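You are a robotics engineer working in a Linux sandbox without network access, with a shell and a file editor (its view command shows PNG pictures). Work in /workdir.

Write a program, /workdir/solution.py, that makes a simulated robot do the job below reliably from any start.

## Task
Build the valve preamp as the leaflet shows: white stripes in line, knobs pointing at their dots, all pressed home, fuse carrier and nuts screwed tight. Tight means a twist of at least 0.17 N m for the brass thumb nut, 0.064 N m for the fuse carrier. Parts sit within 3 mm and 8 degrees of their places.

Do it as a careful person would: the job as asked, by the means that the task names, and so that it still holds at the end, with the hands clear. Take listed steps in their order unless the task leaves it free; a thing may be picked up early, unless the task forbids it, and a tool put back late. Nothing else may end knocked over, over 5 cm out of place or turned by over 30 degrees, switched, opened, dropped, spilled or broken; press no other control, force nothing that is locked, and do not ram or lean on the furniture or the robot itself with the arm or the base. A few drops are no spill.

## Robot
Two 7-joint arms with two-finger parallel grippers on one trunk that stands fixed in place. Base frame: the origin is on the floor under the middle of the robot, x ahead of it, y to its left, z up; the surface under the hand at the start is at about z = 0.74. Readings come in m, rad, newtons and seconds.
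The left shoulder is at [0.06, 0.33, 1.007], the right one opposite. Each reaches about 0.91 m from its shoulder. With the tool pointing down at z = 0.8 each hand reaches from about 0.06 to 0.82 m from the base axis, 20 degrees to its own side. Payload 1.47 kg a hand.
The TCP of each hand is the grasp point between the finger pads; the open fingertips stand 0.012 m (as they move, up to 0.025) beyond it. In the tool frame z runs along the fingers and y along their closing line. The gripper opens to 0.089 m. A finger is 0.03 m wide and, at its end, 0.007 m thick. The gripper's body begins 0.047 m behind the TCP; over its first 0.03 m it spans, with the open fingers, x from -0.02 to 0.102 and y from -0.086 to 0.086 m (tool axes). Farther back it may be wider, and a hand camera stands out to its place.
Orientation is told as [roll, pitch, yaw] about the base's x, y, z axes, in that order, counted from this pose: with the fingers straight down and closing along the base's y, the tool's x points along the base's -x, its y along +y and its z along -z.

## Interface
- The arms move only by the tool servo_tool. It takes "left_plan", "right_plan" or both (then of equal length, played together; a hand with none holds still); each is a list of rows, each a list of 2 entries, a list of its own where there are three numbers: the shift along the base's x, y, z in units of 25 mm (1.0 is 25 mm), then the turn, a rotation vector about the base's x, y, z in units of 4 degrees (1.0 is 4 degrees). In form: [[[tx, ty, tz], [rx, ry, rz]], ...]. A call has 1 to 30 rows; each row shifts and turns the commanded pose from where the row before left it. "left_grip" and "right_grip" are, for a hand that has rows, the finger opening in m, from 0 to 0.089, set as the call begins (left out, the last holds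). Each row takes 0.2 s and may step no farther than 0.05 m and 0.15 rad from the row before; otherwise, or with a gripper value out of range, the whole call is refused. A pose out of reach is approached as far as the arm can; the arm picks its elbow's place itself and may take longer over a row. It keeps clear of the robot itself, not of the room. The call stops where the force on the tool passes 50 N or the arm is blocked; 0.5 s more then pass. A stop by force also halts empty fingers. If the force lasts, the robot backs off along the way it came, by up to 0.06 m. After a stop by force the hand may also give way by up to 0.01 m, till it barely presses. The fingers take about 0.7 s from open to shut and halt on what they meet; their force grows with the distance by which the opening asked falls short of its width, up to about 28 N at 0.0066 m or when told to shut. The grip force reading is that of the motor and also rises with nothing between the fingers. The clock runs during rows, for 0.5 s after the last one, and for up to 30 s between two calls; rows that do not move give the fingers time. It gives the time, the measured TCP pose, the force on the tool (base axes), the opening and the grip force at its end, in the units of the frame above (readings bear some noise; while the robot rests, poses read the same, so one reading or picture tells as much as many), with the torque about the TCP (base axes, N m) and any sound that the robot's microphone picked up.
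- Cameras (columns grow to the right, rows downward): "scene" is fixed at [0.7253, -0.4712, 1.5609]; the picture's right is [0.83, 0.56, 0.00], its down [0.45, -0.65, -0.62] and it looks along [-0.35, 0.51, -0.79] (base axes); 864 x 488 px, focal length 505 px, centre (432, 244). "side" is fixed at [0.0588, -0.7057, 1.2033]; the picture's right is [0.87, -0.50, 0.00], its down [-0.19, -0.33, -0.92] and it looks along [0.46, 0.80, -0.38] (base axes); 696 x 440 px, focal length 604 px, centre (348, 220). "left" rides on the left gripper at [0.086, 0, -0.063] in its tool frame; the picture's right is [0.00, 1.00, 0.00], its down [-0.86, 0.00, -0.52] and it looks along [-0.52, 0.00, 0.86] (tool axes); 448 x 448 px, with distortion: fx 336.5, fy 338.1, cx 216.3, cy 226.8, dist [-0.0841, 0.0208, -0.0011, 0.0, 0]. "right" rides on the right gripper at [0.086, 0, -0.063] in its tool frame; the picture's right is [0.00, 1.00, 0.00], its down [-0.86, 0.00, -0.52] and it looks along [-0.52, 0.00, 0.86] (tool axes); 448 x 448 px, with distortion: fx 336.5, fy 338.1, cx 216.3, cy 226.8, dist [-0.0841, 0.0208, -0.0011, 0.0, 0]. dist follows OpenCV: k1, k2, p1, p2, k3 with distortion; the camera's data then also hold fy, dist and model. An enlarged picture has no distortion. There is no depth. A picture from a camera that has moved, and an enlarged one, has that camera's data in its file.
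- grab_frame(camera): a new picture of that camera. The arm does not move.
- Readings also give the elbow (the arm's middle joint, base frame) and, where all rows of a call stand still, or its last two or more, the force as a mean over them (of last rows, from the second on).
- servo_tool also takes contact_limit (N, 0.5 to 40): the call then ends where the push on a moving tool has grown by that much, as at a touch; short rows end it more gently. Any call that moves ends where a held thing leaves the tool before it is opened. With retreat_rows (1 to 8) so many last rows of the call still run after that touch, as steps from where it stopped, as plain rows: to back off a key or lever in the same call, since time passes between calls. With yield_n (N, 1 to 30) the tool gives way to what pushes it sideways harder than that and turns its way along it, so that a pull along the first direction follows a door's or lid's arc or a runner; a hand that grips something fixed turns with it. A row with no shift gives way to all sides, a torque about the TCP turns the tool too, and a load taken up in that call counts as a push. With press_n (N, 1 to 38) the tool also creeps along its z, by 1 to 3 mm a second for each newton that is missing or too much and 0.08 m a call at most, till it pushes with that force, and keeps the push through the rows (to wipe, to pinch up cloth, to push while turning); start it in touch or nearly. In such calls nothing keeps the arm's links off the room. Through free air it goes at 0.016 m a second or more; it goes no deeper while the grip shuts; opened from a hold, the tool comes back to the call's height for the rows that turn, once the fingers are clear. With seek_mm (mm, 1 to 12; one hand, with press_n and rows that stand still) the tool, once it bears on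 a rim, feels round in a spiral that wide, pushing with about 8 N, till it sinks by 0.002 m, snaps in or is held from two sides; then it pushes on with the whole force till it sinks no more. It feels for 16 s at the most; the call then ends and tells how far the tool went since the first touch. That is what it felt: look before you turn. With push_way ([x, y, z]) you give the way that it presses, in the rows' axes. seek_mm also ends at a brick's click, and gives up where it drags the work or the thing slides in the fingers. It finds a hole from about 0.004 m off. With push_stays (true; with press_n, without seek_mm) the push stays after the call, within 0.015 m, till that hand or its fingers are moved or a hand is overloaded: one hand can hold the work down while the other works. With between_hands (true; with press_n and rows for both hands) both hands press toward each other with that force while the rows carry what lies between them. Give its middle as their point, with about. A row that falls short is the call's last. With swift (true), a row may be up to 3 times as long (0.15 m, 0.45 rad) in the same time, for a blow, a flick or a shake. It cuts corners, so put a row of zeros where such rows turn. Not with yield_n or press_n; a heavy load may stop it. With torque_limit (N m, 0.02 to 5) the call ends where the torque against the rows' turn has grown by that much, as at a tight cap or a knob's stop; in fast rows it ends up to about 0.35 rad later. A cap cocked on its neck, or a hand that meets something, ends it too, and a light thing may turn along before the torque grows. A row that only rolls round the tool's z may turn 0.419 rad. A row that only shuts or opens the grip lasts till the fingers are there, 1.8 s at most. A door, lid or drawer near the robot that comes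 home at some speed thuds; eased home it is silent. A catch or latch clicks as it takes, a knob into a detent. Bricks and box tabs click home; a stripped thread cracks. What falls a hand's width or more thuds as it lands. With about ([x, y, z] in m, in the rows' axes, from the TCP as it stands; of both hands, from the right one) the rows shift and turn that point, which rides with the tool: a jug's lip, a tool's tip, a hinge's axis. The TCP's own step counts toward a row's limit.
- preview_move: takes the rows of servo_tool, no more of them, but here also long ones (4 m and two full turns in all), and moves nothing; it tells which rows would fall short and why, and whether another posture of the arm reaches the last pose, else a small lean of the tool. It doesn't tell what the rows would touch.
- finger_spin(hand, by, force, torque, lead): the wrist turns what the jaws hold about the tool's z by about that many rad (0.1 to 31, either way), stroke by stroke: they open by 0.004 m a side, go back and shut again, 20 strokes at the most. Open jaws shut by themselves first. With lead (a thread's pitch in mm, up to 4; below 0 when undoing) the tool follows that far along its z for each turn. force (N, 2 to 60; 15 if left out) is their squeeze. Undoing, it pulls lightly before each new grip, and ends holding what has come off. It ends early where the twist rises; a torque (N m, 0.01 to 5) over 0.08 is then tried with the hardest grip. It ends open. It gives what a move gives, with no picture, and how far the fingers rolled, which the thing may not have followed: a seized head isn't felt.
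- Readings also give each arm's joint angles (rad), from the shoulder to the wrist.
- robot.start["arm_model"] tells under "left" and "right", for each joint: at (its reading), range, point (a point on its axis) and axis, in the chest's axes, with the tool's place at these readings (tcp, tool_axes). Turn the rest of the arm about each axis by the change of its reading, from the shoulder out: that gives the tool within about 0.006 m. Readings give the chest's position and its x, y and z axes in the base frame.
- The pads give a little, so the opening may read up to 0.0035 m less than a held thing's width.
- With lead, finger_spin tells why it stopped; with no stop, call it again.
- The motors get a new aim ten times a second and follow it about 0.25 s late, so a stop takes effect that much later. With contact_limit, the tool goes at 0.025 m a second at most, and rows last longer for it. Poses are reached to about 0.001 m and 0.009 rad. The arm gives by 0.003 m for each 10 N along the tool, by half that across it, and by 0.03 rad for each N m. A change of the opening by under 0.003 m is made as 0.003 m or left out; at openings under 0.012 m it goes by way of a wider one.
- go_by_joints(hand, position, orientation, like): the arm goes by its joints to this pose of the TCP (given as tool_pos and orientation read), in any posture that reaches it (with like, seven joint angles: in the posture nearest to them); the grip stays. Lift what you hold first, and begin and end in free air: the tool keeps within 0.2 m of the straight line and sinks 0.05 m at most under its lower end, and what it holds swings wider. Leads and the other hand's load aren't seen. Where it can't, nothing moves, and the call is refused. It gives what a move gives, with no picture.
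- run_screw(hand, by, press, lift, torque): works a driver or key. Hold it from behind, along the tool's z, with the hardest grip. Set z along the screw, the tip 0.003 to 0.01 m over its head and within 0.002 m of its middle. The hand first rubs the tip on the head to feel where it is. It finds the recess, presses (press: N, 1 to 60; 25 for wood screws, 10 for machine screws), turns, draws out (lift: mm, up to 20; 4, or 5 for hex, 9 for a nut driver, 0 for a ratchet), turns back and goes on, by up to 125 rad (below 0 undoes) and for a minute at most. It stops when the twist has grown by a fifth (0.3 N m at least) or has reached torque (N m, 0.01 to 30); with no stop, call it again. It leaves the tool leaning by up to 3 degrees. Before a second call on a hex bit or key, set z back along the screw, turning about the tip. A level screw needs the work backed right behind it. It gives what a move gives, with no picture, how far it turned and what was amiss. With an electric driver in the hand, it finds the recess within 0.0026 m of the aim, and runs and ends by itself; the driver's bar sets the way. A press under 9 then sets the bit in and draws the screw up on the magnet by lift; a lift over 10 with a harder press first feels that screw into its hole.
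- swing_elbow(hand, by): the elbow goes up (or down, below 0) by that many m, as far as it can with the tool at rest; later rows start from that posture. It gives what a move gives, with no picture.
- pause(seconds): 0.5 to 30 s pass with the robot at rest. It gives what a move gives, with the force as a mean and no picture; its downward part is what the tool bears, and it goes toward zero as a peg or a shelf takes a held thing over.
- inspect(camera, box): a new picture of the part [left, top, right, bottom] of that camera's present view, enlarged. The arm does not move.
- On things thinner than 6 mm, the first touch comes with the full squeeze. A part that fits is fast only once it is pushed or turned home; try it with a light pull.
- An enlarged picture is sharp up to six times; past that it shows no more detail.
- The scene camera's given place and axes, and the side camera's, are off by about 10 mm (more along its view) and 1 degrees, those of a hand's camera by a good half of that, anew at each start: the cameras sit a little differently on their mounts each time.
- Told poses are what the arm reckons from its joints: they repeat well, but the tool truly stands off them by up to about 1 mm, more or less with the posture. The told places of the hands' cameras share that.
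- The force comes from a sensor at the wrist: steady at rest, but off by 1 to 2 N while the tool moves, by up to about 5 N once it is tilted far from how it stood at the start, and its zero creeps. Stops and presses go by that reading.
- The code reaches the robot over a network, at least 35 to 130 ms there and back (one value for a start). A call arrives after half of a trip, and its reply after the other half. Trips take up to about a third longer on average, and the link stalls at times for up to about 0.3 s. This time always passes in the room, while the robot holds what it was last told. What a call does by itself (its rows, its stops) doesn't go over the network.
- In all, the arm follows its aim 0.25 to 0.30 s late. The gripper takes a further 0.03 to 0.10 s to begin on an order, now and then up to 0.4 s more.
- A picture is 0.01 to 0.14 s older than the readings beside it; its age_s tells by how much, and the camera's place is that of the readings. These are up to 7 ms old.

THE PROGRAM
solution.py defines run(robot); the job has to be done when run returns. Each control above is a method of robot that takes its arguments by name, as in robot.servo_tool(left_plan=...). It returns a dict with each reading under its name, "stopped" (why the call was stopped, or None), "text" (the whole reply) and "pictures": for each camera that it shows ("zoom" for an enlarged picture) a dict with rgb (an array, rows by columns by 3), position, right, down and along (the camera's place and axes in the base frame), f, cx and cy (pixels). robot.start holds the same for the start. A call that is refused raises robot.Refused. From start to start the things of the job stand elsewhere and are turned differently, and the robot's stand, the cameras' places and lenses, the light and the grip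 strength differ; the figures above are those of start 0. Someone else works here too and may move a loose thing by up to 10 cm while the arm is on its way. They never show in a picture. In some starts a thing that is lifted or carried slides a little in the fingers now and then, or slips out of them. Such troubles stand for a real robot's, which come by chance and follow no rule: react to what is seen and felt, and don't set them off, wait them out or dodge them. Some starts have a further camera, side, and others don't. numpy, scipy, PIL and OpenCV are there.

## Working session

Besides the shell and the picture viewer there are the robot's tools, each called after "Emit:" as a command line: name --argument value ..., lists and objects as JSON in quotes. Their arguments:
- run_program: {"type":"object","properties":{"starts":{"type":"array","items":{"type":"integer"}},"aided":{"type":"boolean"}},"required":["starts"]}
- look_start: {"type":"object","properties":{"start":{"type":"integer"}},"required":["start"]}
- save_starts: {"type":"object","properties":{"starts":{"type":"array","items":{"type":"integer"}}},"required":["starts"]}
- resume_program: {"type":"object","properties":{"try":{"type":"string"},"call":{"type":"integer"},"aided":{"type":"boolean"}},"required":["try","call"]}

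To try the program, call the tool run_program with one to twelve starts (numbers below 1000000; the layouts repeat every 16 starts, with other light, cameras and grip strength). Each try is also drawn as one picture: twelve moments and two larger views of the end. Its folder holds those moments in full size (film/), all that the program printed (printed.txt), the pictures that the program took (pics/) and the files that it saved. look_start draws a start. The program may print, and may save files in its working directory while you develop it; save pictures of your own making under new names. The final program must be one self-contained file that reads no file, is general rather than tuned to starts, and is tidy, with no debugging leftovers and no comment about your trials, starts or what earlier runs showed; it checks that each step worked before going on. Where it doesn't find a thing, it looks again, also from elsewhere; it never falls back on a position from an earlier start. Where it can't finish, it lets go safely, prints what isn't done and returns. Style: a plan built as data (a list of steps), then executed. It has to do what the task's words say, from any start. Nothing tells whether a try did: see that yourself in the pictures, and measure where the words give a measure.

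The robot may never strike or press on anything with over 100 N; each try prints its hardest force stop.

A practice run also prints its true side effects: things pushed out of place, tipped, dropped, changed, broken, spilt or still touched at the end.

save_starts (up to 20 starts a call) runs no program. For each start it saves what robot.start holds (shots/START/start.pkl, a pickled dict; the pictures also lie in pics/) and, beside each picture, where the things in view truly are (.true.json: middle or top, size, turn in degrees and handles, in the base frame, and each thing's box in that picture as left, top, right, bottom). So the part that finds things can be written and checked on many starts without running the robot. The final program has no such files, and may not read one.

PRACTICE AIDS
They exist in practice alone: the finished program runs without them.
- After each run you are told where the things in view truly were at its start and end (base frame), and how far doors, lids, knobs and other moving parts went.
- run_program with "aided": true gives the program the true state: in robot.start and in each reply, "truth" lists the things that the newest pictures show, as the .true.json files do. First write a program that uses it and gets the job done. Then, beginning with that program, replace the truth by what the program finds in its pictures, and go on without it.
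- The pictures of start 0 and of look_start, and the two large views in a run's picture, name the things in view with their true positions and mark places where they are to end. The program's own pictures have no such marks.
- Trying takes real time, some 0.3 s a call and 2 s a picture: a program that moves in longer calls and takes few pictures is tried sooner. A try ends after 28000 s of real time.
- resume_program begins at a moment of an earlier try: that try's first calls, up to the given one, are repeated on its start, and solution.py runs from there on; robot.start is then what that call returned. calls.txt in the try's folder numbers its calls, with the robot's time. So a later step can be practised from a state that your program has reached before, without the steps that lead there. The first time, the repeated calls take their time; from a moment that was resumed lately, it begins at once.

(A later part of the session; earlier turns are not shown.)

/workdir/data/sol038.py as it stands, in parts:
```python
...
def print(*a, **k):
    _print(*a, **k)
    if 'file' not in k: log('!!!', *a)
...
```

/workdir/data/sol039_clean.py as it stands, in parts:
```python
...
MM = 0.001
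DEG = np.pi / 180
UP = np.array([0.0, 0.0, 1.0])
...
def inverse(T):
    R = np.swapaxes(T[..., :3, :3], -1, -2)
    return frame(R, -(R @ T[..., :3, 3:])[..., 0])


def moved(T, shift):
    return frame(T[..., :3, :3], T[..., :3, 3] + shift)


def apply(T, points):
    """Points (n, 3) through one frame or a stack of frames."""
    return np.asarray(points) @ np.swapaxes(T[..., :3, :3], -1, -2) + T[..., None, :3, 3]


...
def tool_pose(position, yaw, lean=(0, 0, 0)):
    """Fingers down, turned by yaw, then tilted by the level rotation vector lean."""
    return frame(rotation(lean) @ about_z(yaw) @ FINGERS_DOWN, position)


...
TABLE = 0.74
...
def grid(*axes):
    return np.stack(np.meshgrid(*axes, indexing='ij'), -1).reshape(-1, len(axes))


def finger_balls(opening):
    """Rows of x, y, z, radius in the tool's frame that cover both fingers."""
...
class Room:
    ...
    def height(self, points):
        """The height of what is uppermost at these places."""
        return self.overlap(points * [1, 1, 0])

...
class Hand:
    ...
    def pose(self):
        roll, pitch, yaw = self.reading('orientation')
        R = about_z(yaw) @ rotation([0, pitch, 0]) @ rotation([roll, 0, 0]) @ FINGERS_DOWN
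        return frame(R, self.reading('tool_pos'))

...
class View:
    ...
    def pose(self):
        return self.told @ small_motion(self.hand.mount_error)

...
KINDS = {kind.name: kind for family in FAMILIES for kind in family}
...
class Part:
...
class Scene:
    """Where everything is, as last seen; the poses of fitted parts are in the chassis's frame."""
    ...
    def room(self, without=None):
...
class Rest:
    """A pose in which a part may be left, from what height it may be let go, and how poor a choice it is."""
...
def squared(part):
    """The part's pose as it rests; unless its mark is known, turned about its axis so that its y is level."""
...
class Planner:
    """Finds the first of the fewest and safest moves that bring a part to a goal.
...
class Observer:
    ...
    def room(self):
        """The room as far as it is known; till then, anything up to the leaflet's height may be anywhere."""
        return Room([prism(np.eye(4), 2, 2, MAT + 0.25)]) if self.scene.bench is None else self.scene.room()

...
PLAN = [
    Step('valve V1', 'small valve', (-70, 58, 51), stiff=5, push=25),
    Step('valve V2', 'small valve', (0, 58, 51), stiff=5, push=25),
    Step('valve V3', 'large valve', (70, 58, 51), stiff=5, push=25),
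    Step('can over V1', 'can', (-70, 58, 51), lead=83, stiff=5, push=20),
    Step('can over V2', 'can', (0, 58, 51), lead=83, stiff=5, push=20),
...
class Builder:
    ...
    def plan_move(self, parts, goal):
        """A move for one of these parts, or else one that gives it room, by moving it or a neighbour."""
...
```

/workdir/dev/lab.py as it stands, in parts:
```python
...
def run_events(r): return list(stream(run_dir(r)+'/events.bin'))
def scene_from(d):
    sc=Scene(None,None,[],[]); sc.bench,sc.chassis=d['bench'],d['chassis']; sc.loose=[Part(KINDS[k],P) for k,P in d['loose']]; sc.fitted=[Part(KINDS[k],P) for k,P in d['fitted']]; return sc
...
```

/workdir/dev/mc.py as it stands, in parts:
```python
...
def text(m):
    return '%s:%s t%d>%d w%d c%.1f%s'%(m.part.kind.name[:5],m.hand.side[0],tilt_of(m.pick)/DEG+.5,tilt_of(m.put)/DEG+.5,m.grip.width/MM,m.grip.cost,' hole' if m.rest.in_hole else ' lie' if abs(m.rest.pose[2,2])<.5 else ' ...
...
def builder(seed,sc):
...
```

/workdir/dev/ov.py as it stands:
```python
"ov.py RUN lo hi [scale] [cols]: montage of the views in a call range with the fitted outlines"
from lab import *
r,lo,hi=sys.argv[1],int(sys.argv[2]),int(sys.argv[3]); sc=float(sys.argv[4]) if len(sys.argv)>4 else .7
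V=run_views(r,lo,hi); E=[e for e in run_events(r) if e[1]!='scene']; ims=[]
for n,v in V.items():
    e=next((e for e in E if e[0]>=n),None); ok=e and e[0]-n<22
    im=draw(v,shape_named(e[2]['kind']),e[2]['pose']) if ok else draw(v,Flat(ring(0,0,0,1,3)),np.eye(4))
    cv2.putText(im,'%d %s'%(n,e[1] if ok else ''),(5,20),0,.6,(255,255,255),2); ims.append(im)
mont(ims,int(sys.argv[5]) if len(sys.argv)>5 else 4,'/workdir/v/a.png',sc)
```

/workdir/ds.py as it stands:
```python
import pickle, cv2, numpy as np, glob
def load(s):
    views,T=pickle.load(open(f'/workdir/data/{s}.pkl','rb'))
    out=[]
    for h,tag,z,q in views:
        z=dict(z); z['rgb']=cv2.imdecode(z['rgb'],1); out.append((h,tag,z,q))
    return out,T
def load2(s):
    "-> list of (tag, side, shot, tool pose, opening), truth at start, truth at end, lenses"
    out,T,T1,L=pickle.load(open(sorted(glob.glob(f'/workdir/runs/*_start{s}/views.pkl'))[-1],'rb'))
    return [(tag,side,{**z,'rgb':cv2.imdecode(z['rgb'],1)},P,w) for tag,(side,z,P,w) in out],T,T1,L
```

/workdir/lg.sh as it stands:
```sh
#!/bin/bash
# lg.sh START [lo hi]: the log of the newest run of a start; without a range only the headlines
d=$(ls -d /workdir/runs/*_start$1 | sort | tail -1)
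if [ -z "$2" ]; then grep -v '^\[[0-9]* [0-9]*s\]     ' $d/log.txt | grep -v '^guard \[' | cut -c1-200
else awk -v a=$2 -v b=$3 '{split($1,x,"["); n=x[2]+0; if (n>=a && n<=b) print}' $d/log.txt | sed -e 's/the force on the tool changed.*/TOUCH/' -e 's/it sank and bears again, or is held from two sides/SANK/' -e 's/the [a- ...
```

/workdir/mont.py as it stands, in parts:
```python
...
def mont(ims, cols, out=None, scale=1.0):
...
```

```bash
cd /workdir; cat v/mc0.txt v/mc1.txt | cut -c1-260; ls runs/039_start74 | head; head -c 600 runs/039_start74/calls.txt
```

```text
seed 2 bench 0.49 -0.05 flip moves 21 
   fuse carrier F1: fuse :l t37>52 w19 c2.7 hole | fuse :r t0>0 w19 c1.6 | strokes t0 n9 5s
seed 3 bench 0.45 -0.07  moves 22
seed 4 bench 0.63 0.00 flip moves 21 
   fuse carrier F1: fuse :r t30>60 w19 c1.7 hole | fuse :r t0>0 w19 c1.6 | strokes t0 n9 38s
seed 5 bench 0.60 0.08  moves 25
seed 6 bench 0.55 -0.04  moves 20
seed 7 bench 0.56 0.10  moves 22
seed 8 bench 0.50 0.13  moves 21
seed 9 bench 0.62 -0.06  moves 22
seed 10 bench 0.64 -0.08  moves 25
seed 11 bench 0.46 -0.00 flip moves 20 
   fuse carrier F1: fuse :r t2>0 w19 c1.9 lie | fuse :r t58>30 w19 c3.0 hole | fuse :r t0>0 w19 c1.6 | strokes t0 n9 9s
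seed 12 bench 0.48 0.12 flip moves 23 
   fuse carrier F1: fuse :l t0>0 w19 c1.9 lie | fuse :l t59>30 w19 c3.0 hole | fuse :l t0>0 w19 c1.6 | strokes t0 n9 10s
seed 13 bench 0.62 0.09  moves 25 
   right thumb nut: nut:l t15>15 w25 c2.0 | strokes t15 n20 1s
seed 14 bench 0.61 -0.04  moves 19 
   fuse carrier F1: X | X | X | FAIL [ 146. -120.    9.] 10s
seed 15 bench 0.58 0.08 flip moves 21 
   fuse carrier F1: fuse :r t59>30 w19 c3.0 hole | fuse :l t0>0 w19 c1.6 | strokes t0 n9 4s
seed 16 bench 0.55 -0.02  moves 22
seed 17 bench 0.61 -0.09  moves 23
seed 18 bench 0.52 0.06 flip moves 21 
   fuse carrier F1: fuse :r t1>0 w37 c5.6 lie | fuse :r t60>30 w19 c3.0 hole | fuse :r t0>0 w19 c1.6 | strokes t0 n9 20s
seed 19 bench 0.52 0.11 flip moves 22 
   fuse carrier F1: fuse :l t0>0 w19 c1.9 lie | fuse :l t59>30 w19 c3.0 hole | fuse :l t0>0 w19 c1.6 | strokes t0 n9 11s
seed 20 bench 0.49 -0.01  moves 23
seed 21 bench 0.60 0.03 flip moves 21 
   fuse carrier F1: fuse :r t2>0 w16 c8.1 lie | fuse :r t46>45 w19 c3.6 hole | fuse :l t0>0 w19 c1.6 | strokes t0 n9 8s
seed 22 bench 0.51 -0.08  moves 24
seed 23 bench 0.58 0.04 flip moves 23 
   fuse carrier F1: fuse :r t33>60 w19 c2.6 hole | fuse :l t0>0 w19 c1.6 | strokes t0 n9 2s
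seed 24 bench 0.50 -0.02  moves 19
seed 25 bench 0.46 -0.13  moves 20
seed 26 bench 0.54 -0.07  moves 24 
   fuse carrier F1: red k:r t0>0 w18 c5.2 lie | yello:r t0>0 w25 c1.9 | fuse :r t45>0 w16 c7.6 lie | fuse :r t60>30 w19 c2.5 hole | fuse :r t0>0 w19 c1.6 28s
seed 27 bench 0.58 -0.05  moves 20
seed 28 bench 0.61 0.10  moves 24 
   right thumb nut: nut:l t15>15 w25 c1.9 | strokes t15 n22 1s
seed 29 bench 0.44 0.00  moves 24
seed 30 bench 0.48 -0.02  moves 22
seed 31 bench 0.62 -0.11  moves 21 
   left thumb nut: nut:l t15>15 w25 c2.0 | strokes t15 n19 1s
seed 32 bench 0.46 0.02  moves 20
seed 33 bench 0.53 0.02  moves 22
seed 34 bench 0.43 0.10  moves 19 
   fuse carrier F1: X | X | X | FAIL [172. -88.  10.] 9s
seed 35 bench 0.50 -0.01  moves 19
seed 36 bench 0.47 -0.03  moves 24
seed 37 bench 0.58 0.04  moves 23
seed 38 bench 0.53 -0.07  moves 20
seed 39 bench 0.54 0.01  moves 19
seed 100 bench 0.61 0.03  moves 20
seed 101 bench 0.63 -0.04  moves 25
seed 102 bench 0.46 0.02  moves 27 
   knob TONE: blue :r t59>60 w25 c3.5 lie | blue :r t0>0 w25 c1.4 lie | blue :r t52>38 w25 c2.8 | blue :r t0>0 w25 c1.6 20s
seed 103 bench 0.50 -0.07  moves 22
seed 104 bench 0.61 0.05 flip moves 26 
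   fuse carrier F1: fuse :r t31>60 w19 c2.4 hole | fuse :l t0>0 w19 c1.6 | strokes t0 n9 5s
seed 105 bench 0.57 0.13  moves 28
seed 106 bench 0.64 -0.12  moves 30 
   left thumb nut: nut:l t15>15 w25 c2.0 | strokes t15 n12 1s
seed 107 bench 0.57 -0.01  moves 32
seed 108 bench 0.61 0.03  moves 28
seed 109 bench 0.55 0.09  moves 25
seed 110 bench 0.63 0.00  moves 29
seed 111 bench 0.46 -0.09  moves 25
seed 112 bench 0.46 0.09 flip moves 22 
   fuse carrier F1: fuse :r t32>60 w19 c3.5 hole | fuse :l t0>0 w19 c1.3 | strokes t0 n9 3s
seed 113 bench 0.45 -0.09  moves 25
seed 114 bench 0.59 -0.09  moves 25
seed 115 bench 0.58 0.03  moves 26
seed 116 bench 0.47 0.10  moves 28
seed 117 bench 0.62 -0.09  moves 22
seed 118 bench 0.63 0.11  moves 24 
   can over V1: can:l t3>0 w37 c0.9 lie | can:l t15>15 w37 c1.9 lie | can:l t53>38 w37 c0.8 | can:l t0>0 w37 c0.7 7s
seed 119 bench 0.64 0.06 flip moves 24 
   fuse carrier F1: fuse :r t32>32 w19 c2.4 lie | fuse :r t60>30 w19 c2.5 hole | fuse :l t0>0 w19 c1.6 | strokes t0 n9 7s
seed 120 bench 0.61 -0.12  moves 26 
   left thumb nut: nut:l t28>60 w25 c4.1 | nut:l t15>15 w25 c2.0 | strokes t15 n18 3s
seed 121 bench 0.57 -0.05  moves 28
seed 122 bench 0.61 -0.08 flip moves 26 
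   fuse carrier F1: fuse :r t58>30 w19 c3.0 hole | fuse :r t0>0 w19 c1.6 | strokes t0 n9 4s
seed 123 bench 0.58 -0.12 flip moves 21 
   fuse carrier F1: fuse :r t23>18 w19 c2.5 lie | fuse :r t63>30 w19 c3.0 hole | fuse :r t0>0 w19 c1.6 | strokes t0 n9 10s
seed 124 bench 0.60 0.07  moves 28
seed 125 bench 0.61 -0.00  moves 27
seed 126 bench 0.43 0.11  moves 22 
   valve V3: X | X | X | FAIL [-171.   -4.   16.] 2s
seed 127 bench 0.44 -0.08  moves 28
seed 128 bench 0.57 -0.01  moves 25
seed 129 bench 0.51 -0.07  moves 26 
   knob TONE: blue :r t58>32 w25 c1.7 lie | blue :r t1>0 w25 c1.4 lie | blue :r t60>30 w25 c2.8 | blue :r t0>0 w25 c1.6 12s
calls.txt
film
film.png
pics
printed.txt
solution.py
1 6.7 s servo_tool
2 8.7 s servo_tool
3 9.8 s go_by_joints
4 16.1 s servo_tool
5 22.8 s servo_tool
6 25.4 s servo_tool
7 25.5 s inspect
8 25.5 s inspect
9 25.6 s inspect
10 25.7 s inspect
11 29.8 s servo_tool
12 29.9 s inspect
13 30.0 s inspect
14 30.1 s inspect
15 30.1 s inspect
16 34.0 s servo_tool
17 34.1 s inspect
18 34.1 s inspect
19 34.2 s inspect
20 34.3 s inspect
21 41.0 s servo_tool
22 42.6 s servo_tool
23 42.7 s inspect
24 42.8 s inspect
25 42.9 s inspect
26 42.9 s inspect
27 46.8 s servo_tool
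28 46.9 s inspect
29 47.0 s inspect
30 47.0 s inspect
31 47.1 s inspect
32 52.6 s servo_too
```

```bash
cd /workdir && ./lg.sh 42 | sed -n '/STEP transformer/,/STEP fuse/p' | grep -v "^capac" | cut -c1-190;  n=$(grep -m1 "left the tool" runs/038_start42/log.txt | sed 's/^\[\([0-9]*\).*/\1/'); ./lg.sh 42 $((n-5)) $((n+3)) | cut -c1-200; grep -h "plan_move.*transformer" runs/038_*/log.txt | cut -d' ' -f4-30 | cut -c1-150
```

```text
[461 1109s] === STEP transformer T1
[473 1145s] study transformer (262.0 59.4 769.1 h50.1 ax 0.06 -1.00 -0.00) mid [263.8  29.9 769. ] [0.78, 0.78] mark None 0.4s
[473 1145s] plan_move left transformer w34.0 c1.1 pick (264.9 11.2 783.0 y93.4 l30.2,1.8) put (383.3 162.6 803.2 y35.7 l-35.0,48.7) hole=True 3.5s
[477 1158s] check_before_pick d [ 0.1  0.  -0. ] r [ 0.   0.  -0.1] like 0.75 0.0s
[481 1165s] !!! transformer T1: the left hand was stopped: stopped in row 5 (left hand): the held thing left the tool; the commanded pose is now the measured one
[543 1262s] survey chassis (433.3 -60.7 752.5 h-84.3 ax 0.00 0.00 1.00) bench (433.5 -60.6 752.0 h-84.3 ax -0.00 0.00 1.00)
[552 1304s] study transformer (261.5 55.2 768.9 h40.3 ax 0.05 -1.00 -0.00) mid [262.8  25.8 768.9] [0.79, 0.79] mark None 0.4s
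[552 1304s] plan_move left transformer w34.0 c1.3 pick (263.8 4.2 782.9 y-87.3 l38.1,1.8) put (383.2 162.6 806.0 y-144.3 l-30.4,42.2) hole=True 3.7s
[556 1317s] check_before_pick d [ 0.2  0.  -0.1] r [-0.  -0.  -0.1] like 0.72 0.0s
[565 1333s] held_pose d [-1.2  0.1  2.3] r [-0.  -1.8  0. ] [0.74, 0.73] 0.1s
[566 1333s] check_before_put d [-0.2  0.2  0. ] yaw 0.01 match 0.81 0.0s
[566 1333s] carry put (383.8 163.4 806.9 y-144.2 l-29.3,40.8) 0.1s
[585 1384s] study transformer (372.9 155.0 754.9 h21.7 ax 0.00 0.00 1.00) mid [372.9 155.  784.4] [0.85, 0.85] mark 106 0.126 0.5s
[585 1384s] plan_move left transformer w34.0 c0.7 pick (373.0 155.0 801.7 y96.7 l0.0,0.0) put (424.3 28.9 850.2 y-9.3 l-0.0,0.0) hole=False 1.3s
[588 1392s] check_before_pick d [ 0.1 -0.  -0. ] r [ 0.  0. -0.] like 0.75 0.0s
[595 1405s] held_pose d [ 0.1 -0.8  0.4] r [ 0.  -0.1  0. ] [0.74, 0.73] 0.0s
[596 1405s] check_before_put d [ 0.  -0.1 -0. ] yaw 0.03 match 0.86 0.0s
[596 1405s] carry put (424.6 29.5 850.6 y-9.2 l0.0,0.1) 0.1s
[604 1420s] mark_error transformer 0 (0 0.092) 0.1s
[604 1420s] === STEP fuse carrier F1
[476] l 3  (264.0 10.0 819.6 y93.4 l30.6,1.6) F [-0.4 -0.7  1. ] Mz -0.030 w 52.8 
[477] check_before_pick d [ 0.1  0.  -0. ] r [ 0.   0.  -0.1] like 0.75 0.0s
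[478] l 2  (264.7 10.9 817.6 y93.4 l30.0,1.9) F [-0.3 -0.7  1.1] Mz -0.020 w 52.8 
[479] l 8 {contact_limit: 4} (264.5 11.2 783.0 y93.4 l30.1,1.9) F [-0.2 -0.7  0.9] Mz -0.010 w 52.8 
[480] l 5 {left_grip: 0.0} (264.5 11.2 783.2 y92.8 l30.2,1.6) F [-0.3 -1.   1.8] Mz -0.010 w 33.2 
[481] l 5  (264.6 11.4 817.9 y92.8 l30.0,1.6) F [-0.3 -0.6  0.6] Mz -0.010 w 0.0 the held thing left the tool; the commanded pose is now the measured o
[481] !!! transformer T1: the left hand was stopped: stopped in row 5 (left hand): the held thing left the tool; the commanded pose is now the measured one
[482] l 5  (264.6 11.4 853.4 y92.8 l30.0,1.6) F [-0.4 -0.6  0.6] Mz -0.040 w 0.0 
[483] l 5 {left_grip: 0.041} (264.6 11.4 853.3 y92.8 l30.0,1.6) F [-0.2 -0.3  0.7] Mz -0.020 w 40.8 
[484] l 5  (264.0 11.6 887.8 y92.8 l30.0,1.6) F [-0.4 -0.8  0.8] Mz -0.030 w 40.8 
left transformer w34.0 c2.0 pick (370.0 135.9 788.9 y-42.5 l25.0,27.3) put (487.9 354.2 806.1 y-92.6 l-51.9,2.4) hole=True 4.2s
left transformer w34.0 c0.7 pick (486.7 335.9 801.9 y176.4 l0.0,0.0) put (520.7 202.3 849.9 y12.3 l0.0,-0.0) hole=False 1.3s
left transformer w34.0 c1.1 pick (438.8 104.6 783.0 y-15.3 l7.9,28.8) put (463.2 -114.1 805.2 y-42.5 l-40.5,-44.3) hole=True 4.5s
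left transformer w34.0 c0.7 pick (472.0 -123.7 809.7 y26.5 l0.0,0.0) put (561.7 214.5 849.6 y-173.2 l0.0,-0.0) hole=False 1.5s
left transformer w34.0 c1.2 pick (504.8 194.7 783.8 y-36.2 l-0.3,-0.4) put (523.7 380.5 784.2 y137.5 l0.0,-0.0) hole=False 4.8s
left transformer w34.0 c1.7 pick (508.2 393.8 785.1 y137.6 l-40.1,-43.9) put (582.4 251.3 805.4 y47.5 l22.1,-20.3) hole=True 3.3s
left transformer w34.0 c0.7 pick (594.4 263.7 801.7 y92.5 l0.0,0.0) put (639.6 136.4 849.7 y-177.4 l-0.0,0.0) hole=False 1.3s
left transformer w34.0 c1.2 pick (412.8 -41.7 783.7 y-77.0 l3.3,-14.6) put (584.2 186.0 784.4 y91.5 l0.0,0.0) hole=False 5.5s
left transformer w34.0 c1.2 pick (412.7 -41.8 783.7 y103.1 l3.3,-14.6) put (584.2 186.0 784.4 y-88.5 l0.0,0.0) hole=False 5.4s
left transformer w34.0 c2.1 pick (410.4 -35.9 787.3 y-74.5 l21.1,-10.0) put (589.4 180.0 788.2 y91.5 l-18.0,-0.5) hole=False 5.4s
left transformer w34.0 c1.7 pick (590.0 207.8 785.8 y91.5 l-60.0,-1.6) put (571.1 112.8 805.6 y-88.5 l-30.0,-0.8) hole=True 3.9s
left transformer w34.0 c0.7 pick (572.5 97.4 802.0 y-22.5 l0.0,0.0) put (545.4 -34.7 849.5 y-178.6 l-0.0,0.0) hole=False 1.5s
left transformer w34.0 c1.1 pick (415.8 501.6 783.1 y-129.8 l-23.4,19.5) put (437.9 351.7 803.2 y75.4 l-58.1,15.2) hole=True 3.3s
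left transformer w34.0 c0.7 pick (434.0 338.1 802.0 y159.4 l0.0,0.0) put (544.4 209.0 850.0 y15.3 l-0.0,-0.0) hole=False 1.4s
left transformer w34.0 c1.1 pick (460.4 254.2 783.0 y-1.8 l-0.9,-30.2) put (495.6 196.7 803.3 y71.7 l-57.0,18.9) hole=True 3.6s
left transformer w34.0 c0.7 pick (492.6 182.7 801.9 y101.7 l0.0,0.0) put (523.0 50.7 850.2 y-18.2 l-0.0,0.0) hole=False 1.2s
left transformer w34.0 c1.1 pick (264.9 11.2 783.0 y93.4 l30.2,1.8) put (383.3 162.6 803.2 y35.7 l-35.0,48.7) hole=True 3.5s
left transformer w34.0 c1.3 pick (263.8 4.2 782.9 y-87.3 l38.1,1.8) put (383.2 162.6 806.0 y-144.3 l-30.4,42.2) hole=True 3.7s
left transformer w34.0 c0.7 pick (373.0 155.0 801.7 y96.7 l0.0,0.0) put (424.3 28.9 850.2 y-9.3 l-0.0,0.0) hole=False 1.3s
left transformer w34.0 c1.7 pick (749.0 275.4 785.8 y-168.0 l12.4,-58.5) put (591.7 223.9 805.2 y-76.3 l-29.1,-7.1) hole=True 3.5s
left transformer w34.0 c0.7 pick (595.3 210.5 801.9 y-174.3 l0.0,0.0) put (563.0 78.1 849.7 y13.6 l0.0,-0.0) hole=False 1.4s
left transformer w34.0 c1.1 pick (454.9 21.0 783.4 y67.7 l27.9,-11.4) put (495.4 183.9 803.3 y79.2 l-58.9,11.2) hole=True 3.2s
left transformer w34.0 c0.7 pick (493.4 170.2 801.8 y-23.8 l0.0,0.0) put (612.0 48.0 849.4 y-175.8 l0.0,0.0) hole=False 1.5s
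left transformer w34.0 c1.1 pick (367.6 125.4 783.5 y-81.2 l-29.6,-4.6) put (487.0 302.5 803.0 y88.7 l-60.0,1.3) hole=True 3.9s
left transformer w34.0 c0.7 pick (486.6 288.1 802.2 y166.7 l0.0,0.0) put (523.5 158.3 849.9 y-1.3 l-0.0,0.0) hole=False 1.7s
left transformer w34.0 c1.1 pick (457.0 434.9 783.6 y-100.4 l-28.8,5.3) put (533.3 297.0 803.2 y94.6 l-59.8,-4.8) hole=True 4.7s
left transformer w34.0 c0.7 pick (534.5 282.8 802.0 y157.6 l0.0,0.0) put (584.4 156.4 849.8 y-10.5 l-0.0,0.0) hole=False 1.6s
left transformer w34.0 c2.0 pick (492.0 195.1 789.4 y173.1 l-14.9,1.9) put (556.5 240.7 789.9 y90.5 l0.0,-0.0) hole=False 5.8s
left transformer w34.0 c1.7 pick (552.4 254.2 785.4 y90.2 l-59.7,-0.2) put (536.1 139.7 805.3 y15.5 l8.0,-28.9) hole=True 4.1s
left transformer w34.0 c0.7 pick (552.0 142.6 801.7 y75.5 l0.0,0.0) put (523.4 14.1 849.9 y165.4 l-0.0,0.0) hole=False 1.5s
```

```bash
cd /workdir/dev && cat > mcv.py <<'P'
"mcv.py: draws the failed cases and tries them again"
from mc import *
def load(f):
    seed,name,B,C,loose,fitted=pickle.load(open(f,'rb')); sc=Scene(B,C,[Part(KINDS[k],P) for k,P in loose],[Part(KINDS[k],P) for k,P in fitted]); return seed,next(s for s in PLAN if s.name==name),sc
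def picture(sc,part,r=.1):
    c=part.middle; xs=np.arange(-r,r,.0005); P=grid(c[0]-xs,c[1]-xs,[0]); h=sc.room().height(P).reshape(len(xs),-1)
    return cv2.applyColorMap(np.clip((h-TABLE)*2200,0,255).astype(np.uint8),cv2.COLORMAP_TURBO)
if __name__=='__main__':
  ims=[]
  for f in sorted(glob.glob('/workdir/data/mcfail_*'+(sys.argv[1] if len(sys.argv)>1 else '')+'*.pkl')):
    seed,step,sc=load(f); b,truth,rng=builder(seed,sc); part=next(p for p in sc.loose if p.kind.name==step.kind)
    ims.append(picture(sc,part)); P=Planner(b.hands,sc,part); t=time.time()
    goal=Rest(moved(sc.chassis@step.home,step.thread*MM*UP)); o=[]
    for i in range(8):
        try: m=b.plan_move([part],goal)
        except Trouble: o.append('X'); break
        o.append(text(m))
        if m.rest is goal: break
        Q=m.put@inverse(m.pick)@squared(m.part); Q[2,3]=m.rest.pose[2,3]; m.part.pose=truth[m.part]=Q
    print(os.path.basename(f),step.name,'picks',np.isfinite(P.picks).sum(),o,'%.0fs'%(time.time()-t),flush=True)
  mont(ims,4,'/workdir/v/a.png',.8)
P
export OMP_NUM_THREADS=1 OPENBLAS_NUM_THREADS=1; python mcv.py
```

```text
mcfail_0_14_8.pkl fuse carrier F1 picks 0 ['fuse :l t18>18 w19 c3.9 lie', 'fuse :l t0>0 w19 c1.9 lie', 'fuse :r t46>45 w19 c2.7 hole', 'fuse :r t0>0 w19 c1.6'] 18s
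mcfail_0_34_8.pkl fuse carrier F1 picks 0 ['X'] 4s
mcfail_1_126_2.pkl valve V3 picks 0 ['X'] 2s
```

View /workdir/v/a.png

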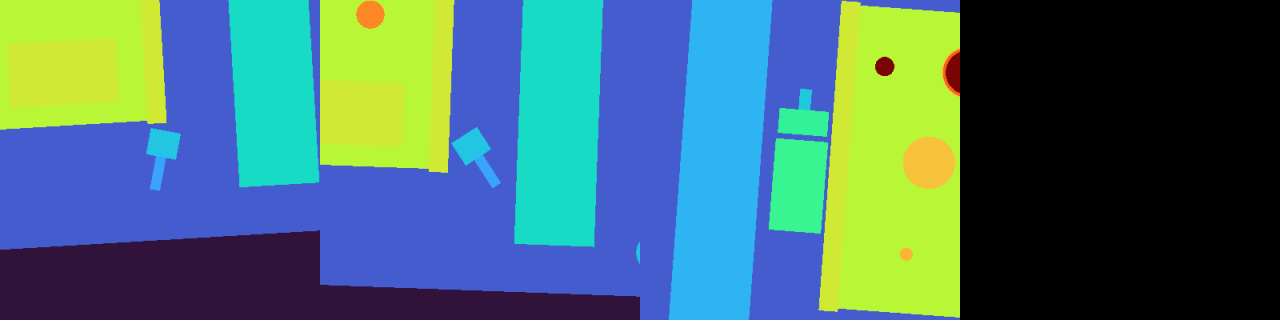

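```bash
cd /workdir && for n in $(grep "met something" runs/038_start37/log.txt | sed 's/^\[\([0-9]*\).*/\1/'); do ./lg.sh 37 $((n-7)) $((n)) | cut -c1-200; done; n=$(grep -m1 "met something" runs/038_start37/log.txt | sed 's/^\[\([0-9]*\).*/\1/'); cd dev; python ov.py 038_start37 $((n-18)) $n 0.9 4
```

```text
[424] go_by r 0 {hand: right} (339.0 -482.6 1143.8 y151.3 l0.0,0.0) F [ 0.3 -0.1 -0.3] Mz 0.010 w 88.7 
[424] study transformer (410.0 -12.4 769.0 h-6.9 ax 0.23 -0.97 0.00) mid [416.7 -41.2 769.1] [0.77, 0.77] mark None 0.5s
[424] plan_move left transformer w34.0 c1.2 pick (412.8 -41.7 783.7 y-77.0 l3.3,-14.6) put (584.2 186.0 784.4 y91.5 l0.0,0.0) hole=False 5.5s
[425] l 5 {left_grip: 0.041} (338.9 482.6 1144.0 y-151.3 l0.1,0.1) F [-0.3 -0.4  0.2] Mz 0.020 w 40.9 
[426] l 30  (406.1 7.0 858.1 y-84.1 l3.0,-13.3) F [ 0.1 -0.4 -0.2] Mz 0.030 w 40.9 
[427] l 6  (412.8 -42.1 817.6 y-77.0 l3.3,-14.7) F [-0.1 -0.4  0. ] Mz 0.030 w 40.9 
[428] check_before_pick d [-0.2  1.  -0.2] r [-0.  -0.   0.1] like 0.66 0.0s
[429] l 2  (412.6 -40.6 818.8 y-77.0 l3.3,-14.7) F [-0.1 -0.4 -0.1] Mz 0.030 w 40.9 
[430] l 9 {contact_limit: 4} (412.7 -40.7 808.1 y-76.9 l3.4,-14.8) F [-1.3 -0.2  0.4] Mz 0.040 w 40.5 TOUCH
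[431] l 5  (412.4 -40.9 843.1 y-77.0 l3.3,-14.7) F [-0.1 -0.3 -0.1] Mz 0.030 w 40.9 
[431] !!! transformer T1: the fingers met something on their way to the transformer
[504] go_by r 0 {hand: right} (339.2 -482.9 1144.1 y151.2 l0.2,-0.1) F [-0.3  0.1  0.1] Mz 0.010 w 88.7 
[504] study transformer (410.0 -12.5 769.0 h-75.7 ax 0.23 -0.97 0.00) mid [416.6 -41.2 769.1] [0.78, 0.78] mark None 0.4s
[504] plan_move left transformer w34.0 c1.2 pick (412.7 -41.8 783.7 y103.1 l3.3,-14.6) put (584.2 186.0 784.4 y-88.5 l0.0,0.0) hole=False 5.4s
[505] l 5 {left_grip: 0.041} (339.4 482.7 1144.2 y-151.4 l0.3,0.0) F [-0.5 -0.2  0.1] Mz 0.020 w 41.2 
[506] l 30  (405.8 6.7 858.0 y113.0 l3.2,-13.1) F [-0.5 -0.2 -0.3] Mz 0.020 w 41.2 
[507] l 6  (412.4 -42.1 817.6 y103.3 l3.4,-14.5) F [ 0.  -0.3 -0.2] Mz 0.030 w 41.2 
[508] check_before_pick d [0.2 0.4 0. ] r [ 0.  0. -0.] like 0.72 0.0s
[509] l 2  (413.0 -41.3 818.9 y102.8 l3.2,-14.6) F [-0.2 -0.3 -0.2] Mz 0.020 w 41.2 
[510] l 9 {contact_limit: 4} (413.7 -41.9 808.9 y102.8 l3.2,-14.7) F [-0.6  0.   0.9] Mz 0.010 w 41.2 TOUCH
[511] l 5  (412.8 -41.5 844.3 y102.8 l3.2,-14.6) F [-0.1 -0.3 -0.3] Mz 0.020 w 41.2 
[511] !!! transformer T1: the fingers met something on their way to the transformer
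```

View /workdir/v/a.png

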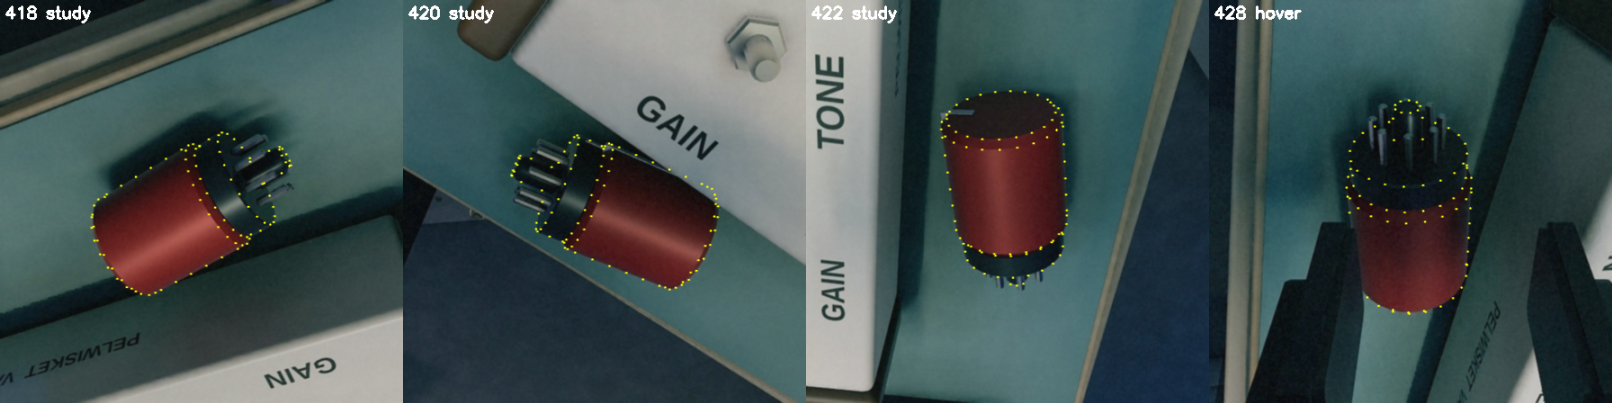

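```bash
cd /workdir/dev && export OMP_NUM_THREADS=1 OPENBLAS_NUM_THREADS=1 && cat > /tmp/t.py <<'P'
import sys; sys.path.insert(0,'/workdir/dev')
from lab import *
E=[e for e in run_events('038_start37') if e[1]=='scene' and e[0]<520]; sc=scene_from(E[-1][2]['scene']); C=sc.chassis
for p,y,l in(((412.7,-40.7,808.1),-76.9,(3.4,-14.8)),((413.7,-41.9,808.9),102.8,(3.2,-14.7)),((410.4,-35.9,787.3),-74.5,(21.1,-10))):
    T=tool_pose(np.array(p)*MM,y*DEG,np.r_[l,0]*DEG); b=finger_balls(.041); q=apply(inverse(C)@T,b[:,:3])*1e3
    m=np.argsort(-(q[:,1]+b[:,3]*1e3+1e3*(q[:,2]>(58 if p[2]>800 else 52))*-1))[:5]
    print(p); print(np.c_[b[m]*1e3,q[m],q[m,1]+b[m,3]*1e3])
P
python /tmp/t.py
```

```text
(412.7, -40.7, 808.1)
[[  -6.5    30.5    10.28    3.5   -87.32 -100.01   54.37  -96.51]
 [ -16.     27.5    23.78    0.    -78.14  -97.46   40.56  -97.46]
 [   0.     30.5    10.28    3.5   -93.69 -101.33   54.36  -97.83]
 [ -12.5    24.     20.28    3.5   -80.7  -102.37   43.02  -98.87]
 [   6.5    30.5    10.28    3.5  -100.05 -102.65   54.36  -99.15]]
(413.7, -41.9, 808.9)
[[   6.5   -30.5    10.28    3.5   -85.92  -99.05   55.1   -95.55]
 [  16.    -27.5    23.78    0.    -76.69  -96.57   41.31  -96.57]
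 [   0.    -30.5    10.28    3.5   -92.29 -100.33   55.08  -96.83]
 [  12.5   -24.     20.28    3.5   -79.28 -101.47   43.77  -97.97]
 [  -6.5   -30.5    10.28    3.5   -98.66 -101.61   55.07  -98.11]]
(410.4, -35.9, 787.3)
[[  -6.5    30.5    10.28    3.5   -95.7  -102.53   32.02  -99.03]
 [ -16.     27.5    23.78    0.    -91.2  -100.38   16.   -100.38]
 [   0.     30.5    10.28    3.5  -101.64 -104.3    33.97 -100.8 ]
 [  -6.5    30.5    -1.22    3.5   -91.63 -104.58   42.58 -101.08]
 [ -12.5    24.     20.28    3.5   -92.48 -105.26   19.35 -101.76]]
```

```bash
cd /workdir; n=$(grep "plan_strokes" runs/038_start35/log.txt | tail -1 | sed 's/^\[\([0-9]*\).*/\1/'); ./lg.sh 35 $n $((n+70)) | grep "yield" | cut -c1-170
```

```text
[976] r 23 {yield_n: 1.5, right_grip: 0.022} (705.0 -70.2 936.9 y128.0 l-11.8,-9.4) F [2.8 4.7 0. ] Mz 0.030 w 24.8 
[979] r 23 {yield_n: 1.5, right_grip: 0.022} (704.7 -70.1 937.5 y128.6 l-11.8,-9.5) F [1.2 4.7 0.1] Mz 0.040 w 24.8 
[982] r 23 {yield_n: 1.5, right_grip: 0.022} (705.7 -71.1 936.5 y128.3 l-11.9,-8.9) F [-0.6  3.   0.2] Mz -0.020 w 24.5 
[985] r 23 {yield_n: 1.5, right_grip: 0.022} (705.1 -70.7 936.9 y128.2 l-11.9,-9.3) F [-0.7  2.9  0.1] Mz -0.010 w 24.8 
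[988] r 23 {yield_n: 1.5, right_grip: 0.022} (706.1 -71.6 937.1 y128.2 l-11.7,-9.0) F [-0.7  2.7  0.2] Mz 0.010 w 24.5 
[991] r 23 {yield_n: 1.5, right_grip: 0.022} (705.3 -71.1 937.2 y128.4 l-11.6,-9.6) F [2.9 5.  0.1] Mz 0.010 w 24.8 
[994] r 23 {yield_n: 1.5, right_grip: 0.022} (705.8 -71.2 937.7 y128.5 l-11.7,-9.0) F [-0.2  3.   0.1] Mz -0.010 w 24.8 
[997] r 23 {yield_n: 1.5, right_grip: 0.022} (705.4 -71.0 937.1 y128.6 l-11.9,-9.4) F [-0.3  2.6  0.3] Mz 0.030 w 24.5 
[1000] r 23 {yield_n: 1.5, right_grip: 0.022} (705.6 -71.5 937.1 y128.3 l-11.8,-9.3) F [2.4 4.4 0.1] Mz 0.030 w 24.8 
[1003] r 23 {yield_n: 1.5, right_grip: 0.022} (705.7 -71.8 938.2 y128.7 l-11.6,-9.5) F [2.9 4.6 0.2] Mz 0.020 w 24.5 
[1006] r 23 {yield_n: 1.5, right_grip: 0.022} (705.7 -71.5 937.4 y128.4 l-11.6,-9.5) F [-0.2  3.2  0.2] Mz -0.020 w 24.8 
[1009] r 23 {yield_n: 1.5, right_grip: 0.022} (705.2 -71.0 937.2 y128.2 l-11.9,-9.4) F [-0.3  3.1  0.4] Mz -0.020 w 24.8 
[1012] r 23 {yield_n: 1.5, right_grip: 0.022} (705.8 -71.6 937.4 y128.5 l-11.6,-9.4) F [-0.4  2.9  0.2] Mz -0.010 w 24.5 
[1015] r 23 {yield_n: 1.5, right_grip: 0.022} (704.9 -70.8 937.1 y128.4 l-11.7,-9.6) F [2.4 5.  0.2] Mz 0.060 w 24.8 
[1018] r 9 {yield_n: 1.5, right_grip: 0.02} (705.2 -74.4 937.8 y-119.4 l12.9,-7.5) F [-3.5 -0.1  1.4] Mz 0.030 w 24.5 
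[1021] r 23 {yield_n: 1.5, right_grip: 0.02} (705.9 -72.0 938.0 y128.1 l-11.4,-10.0) F [1.5 4.  0.2] Mz 0.070 w 24.8 
[1024] r 9 {yield_n: 1.5, right_grip: 0.018} (705.9 -73.9 936.9 y-119.5 l13.2,-7.0) F [-2.4  2.4  0.1] Mz 0.170 w 24.8 
[1027] r 9 {yield_n: 1.5, right_grip: 0.016} (706.1 -73.4 937.0 y-119.1 l13.0,-7.2) F [-0.1  3.   0.2] Mz 0.120 w 24.8 
[1030] r 9 {yield_n: 1.5, right_grip: 0.014} (706.0 -73.5 937.0 y-119.1 l12.8,-7.0) F [-3.7  1.4  0.8] Mz 0.240 w 24.8 
[1033] r 9 {yield_n: 1.5, right_grip: 0.014} (705.9 -73.2 937.6 y-119.4 l13.3,-7.4) F [0.  3.3 0.2] Mz 0.220 w 24.8 
```

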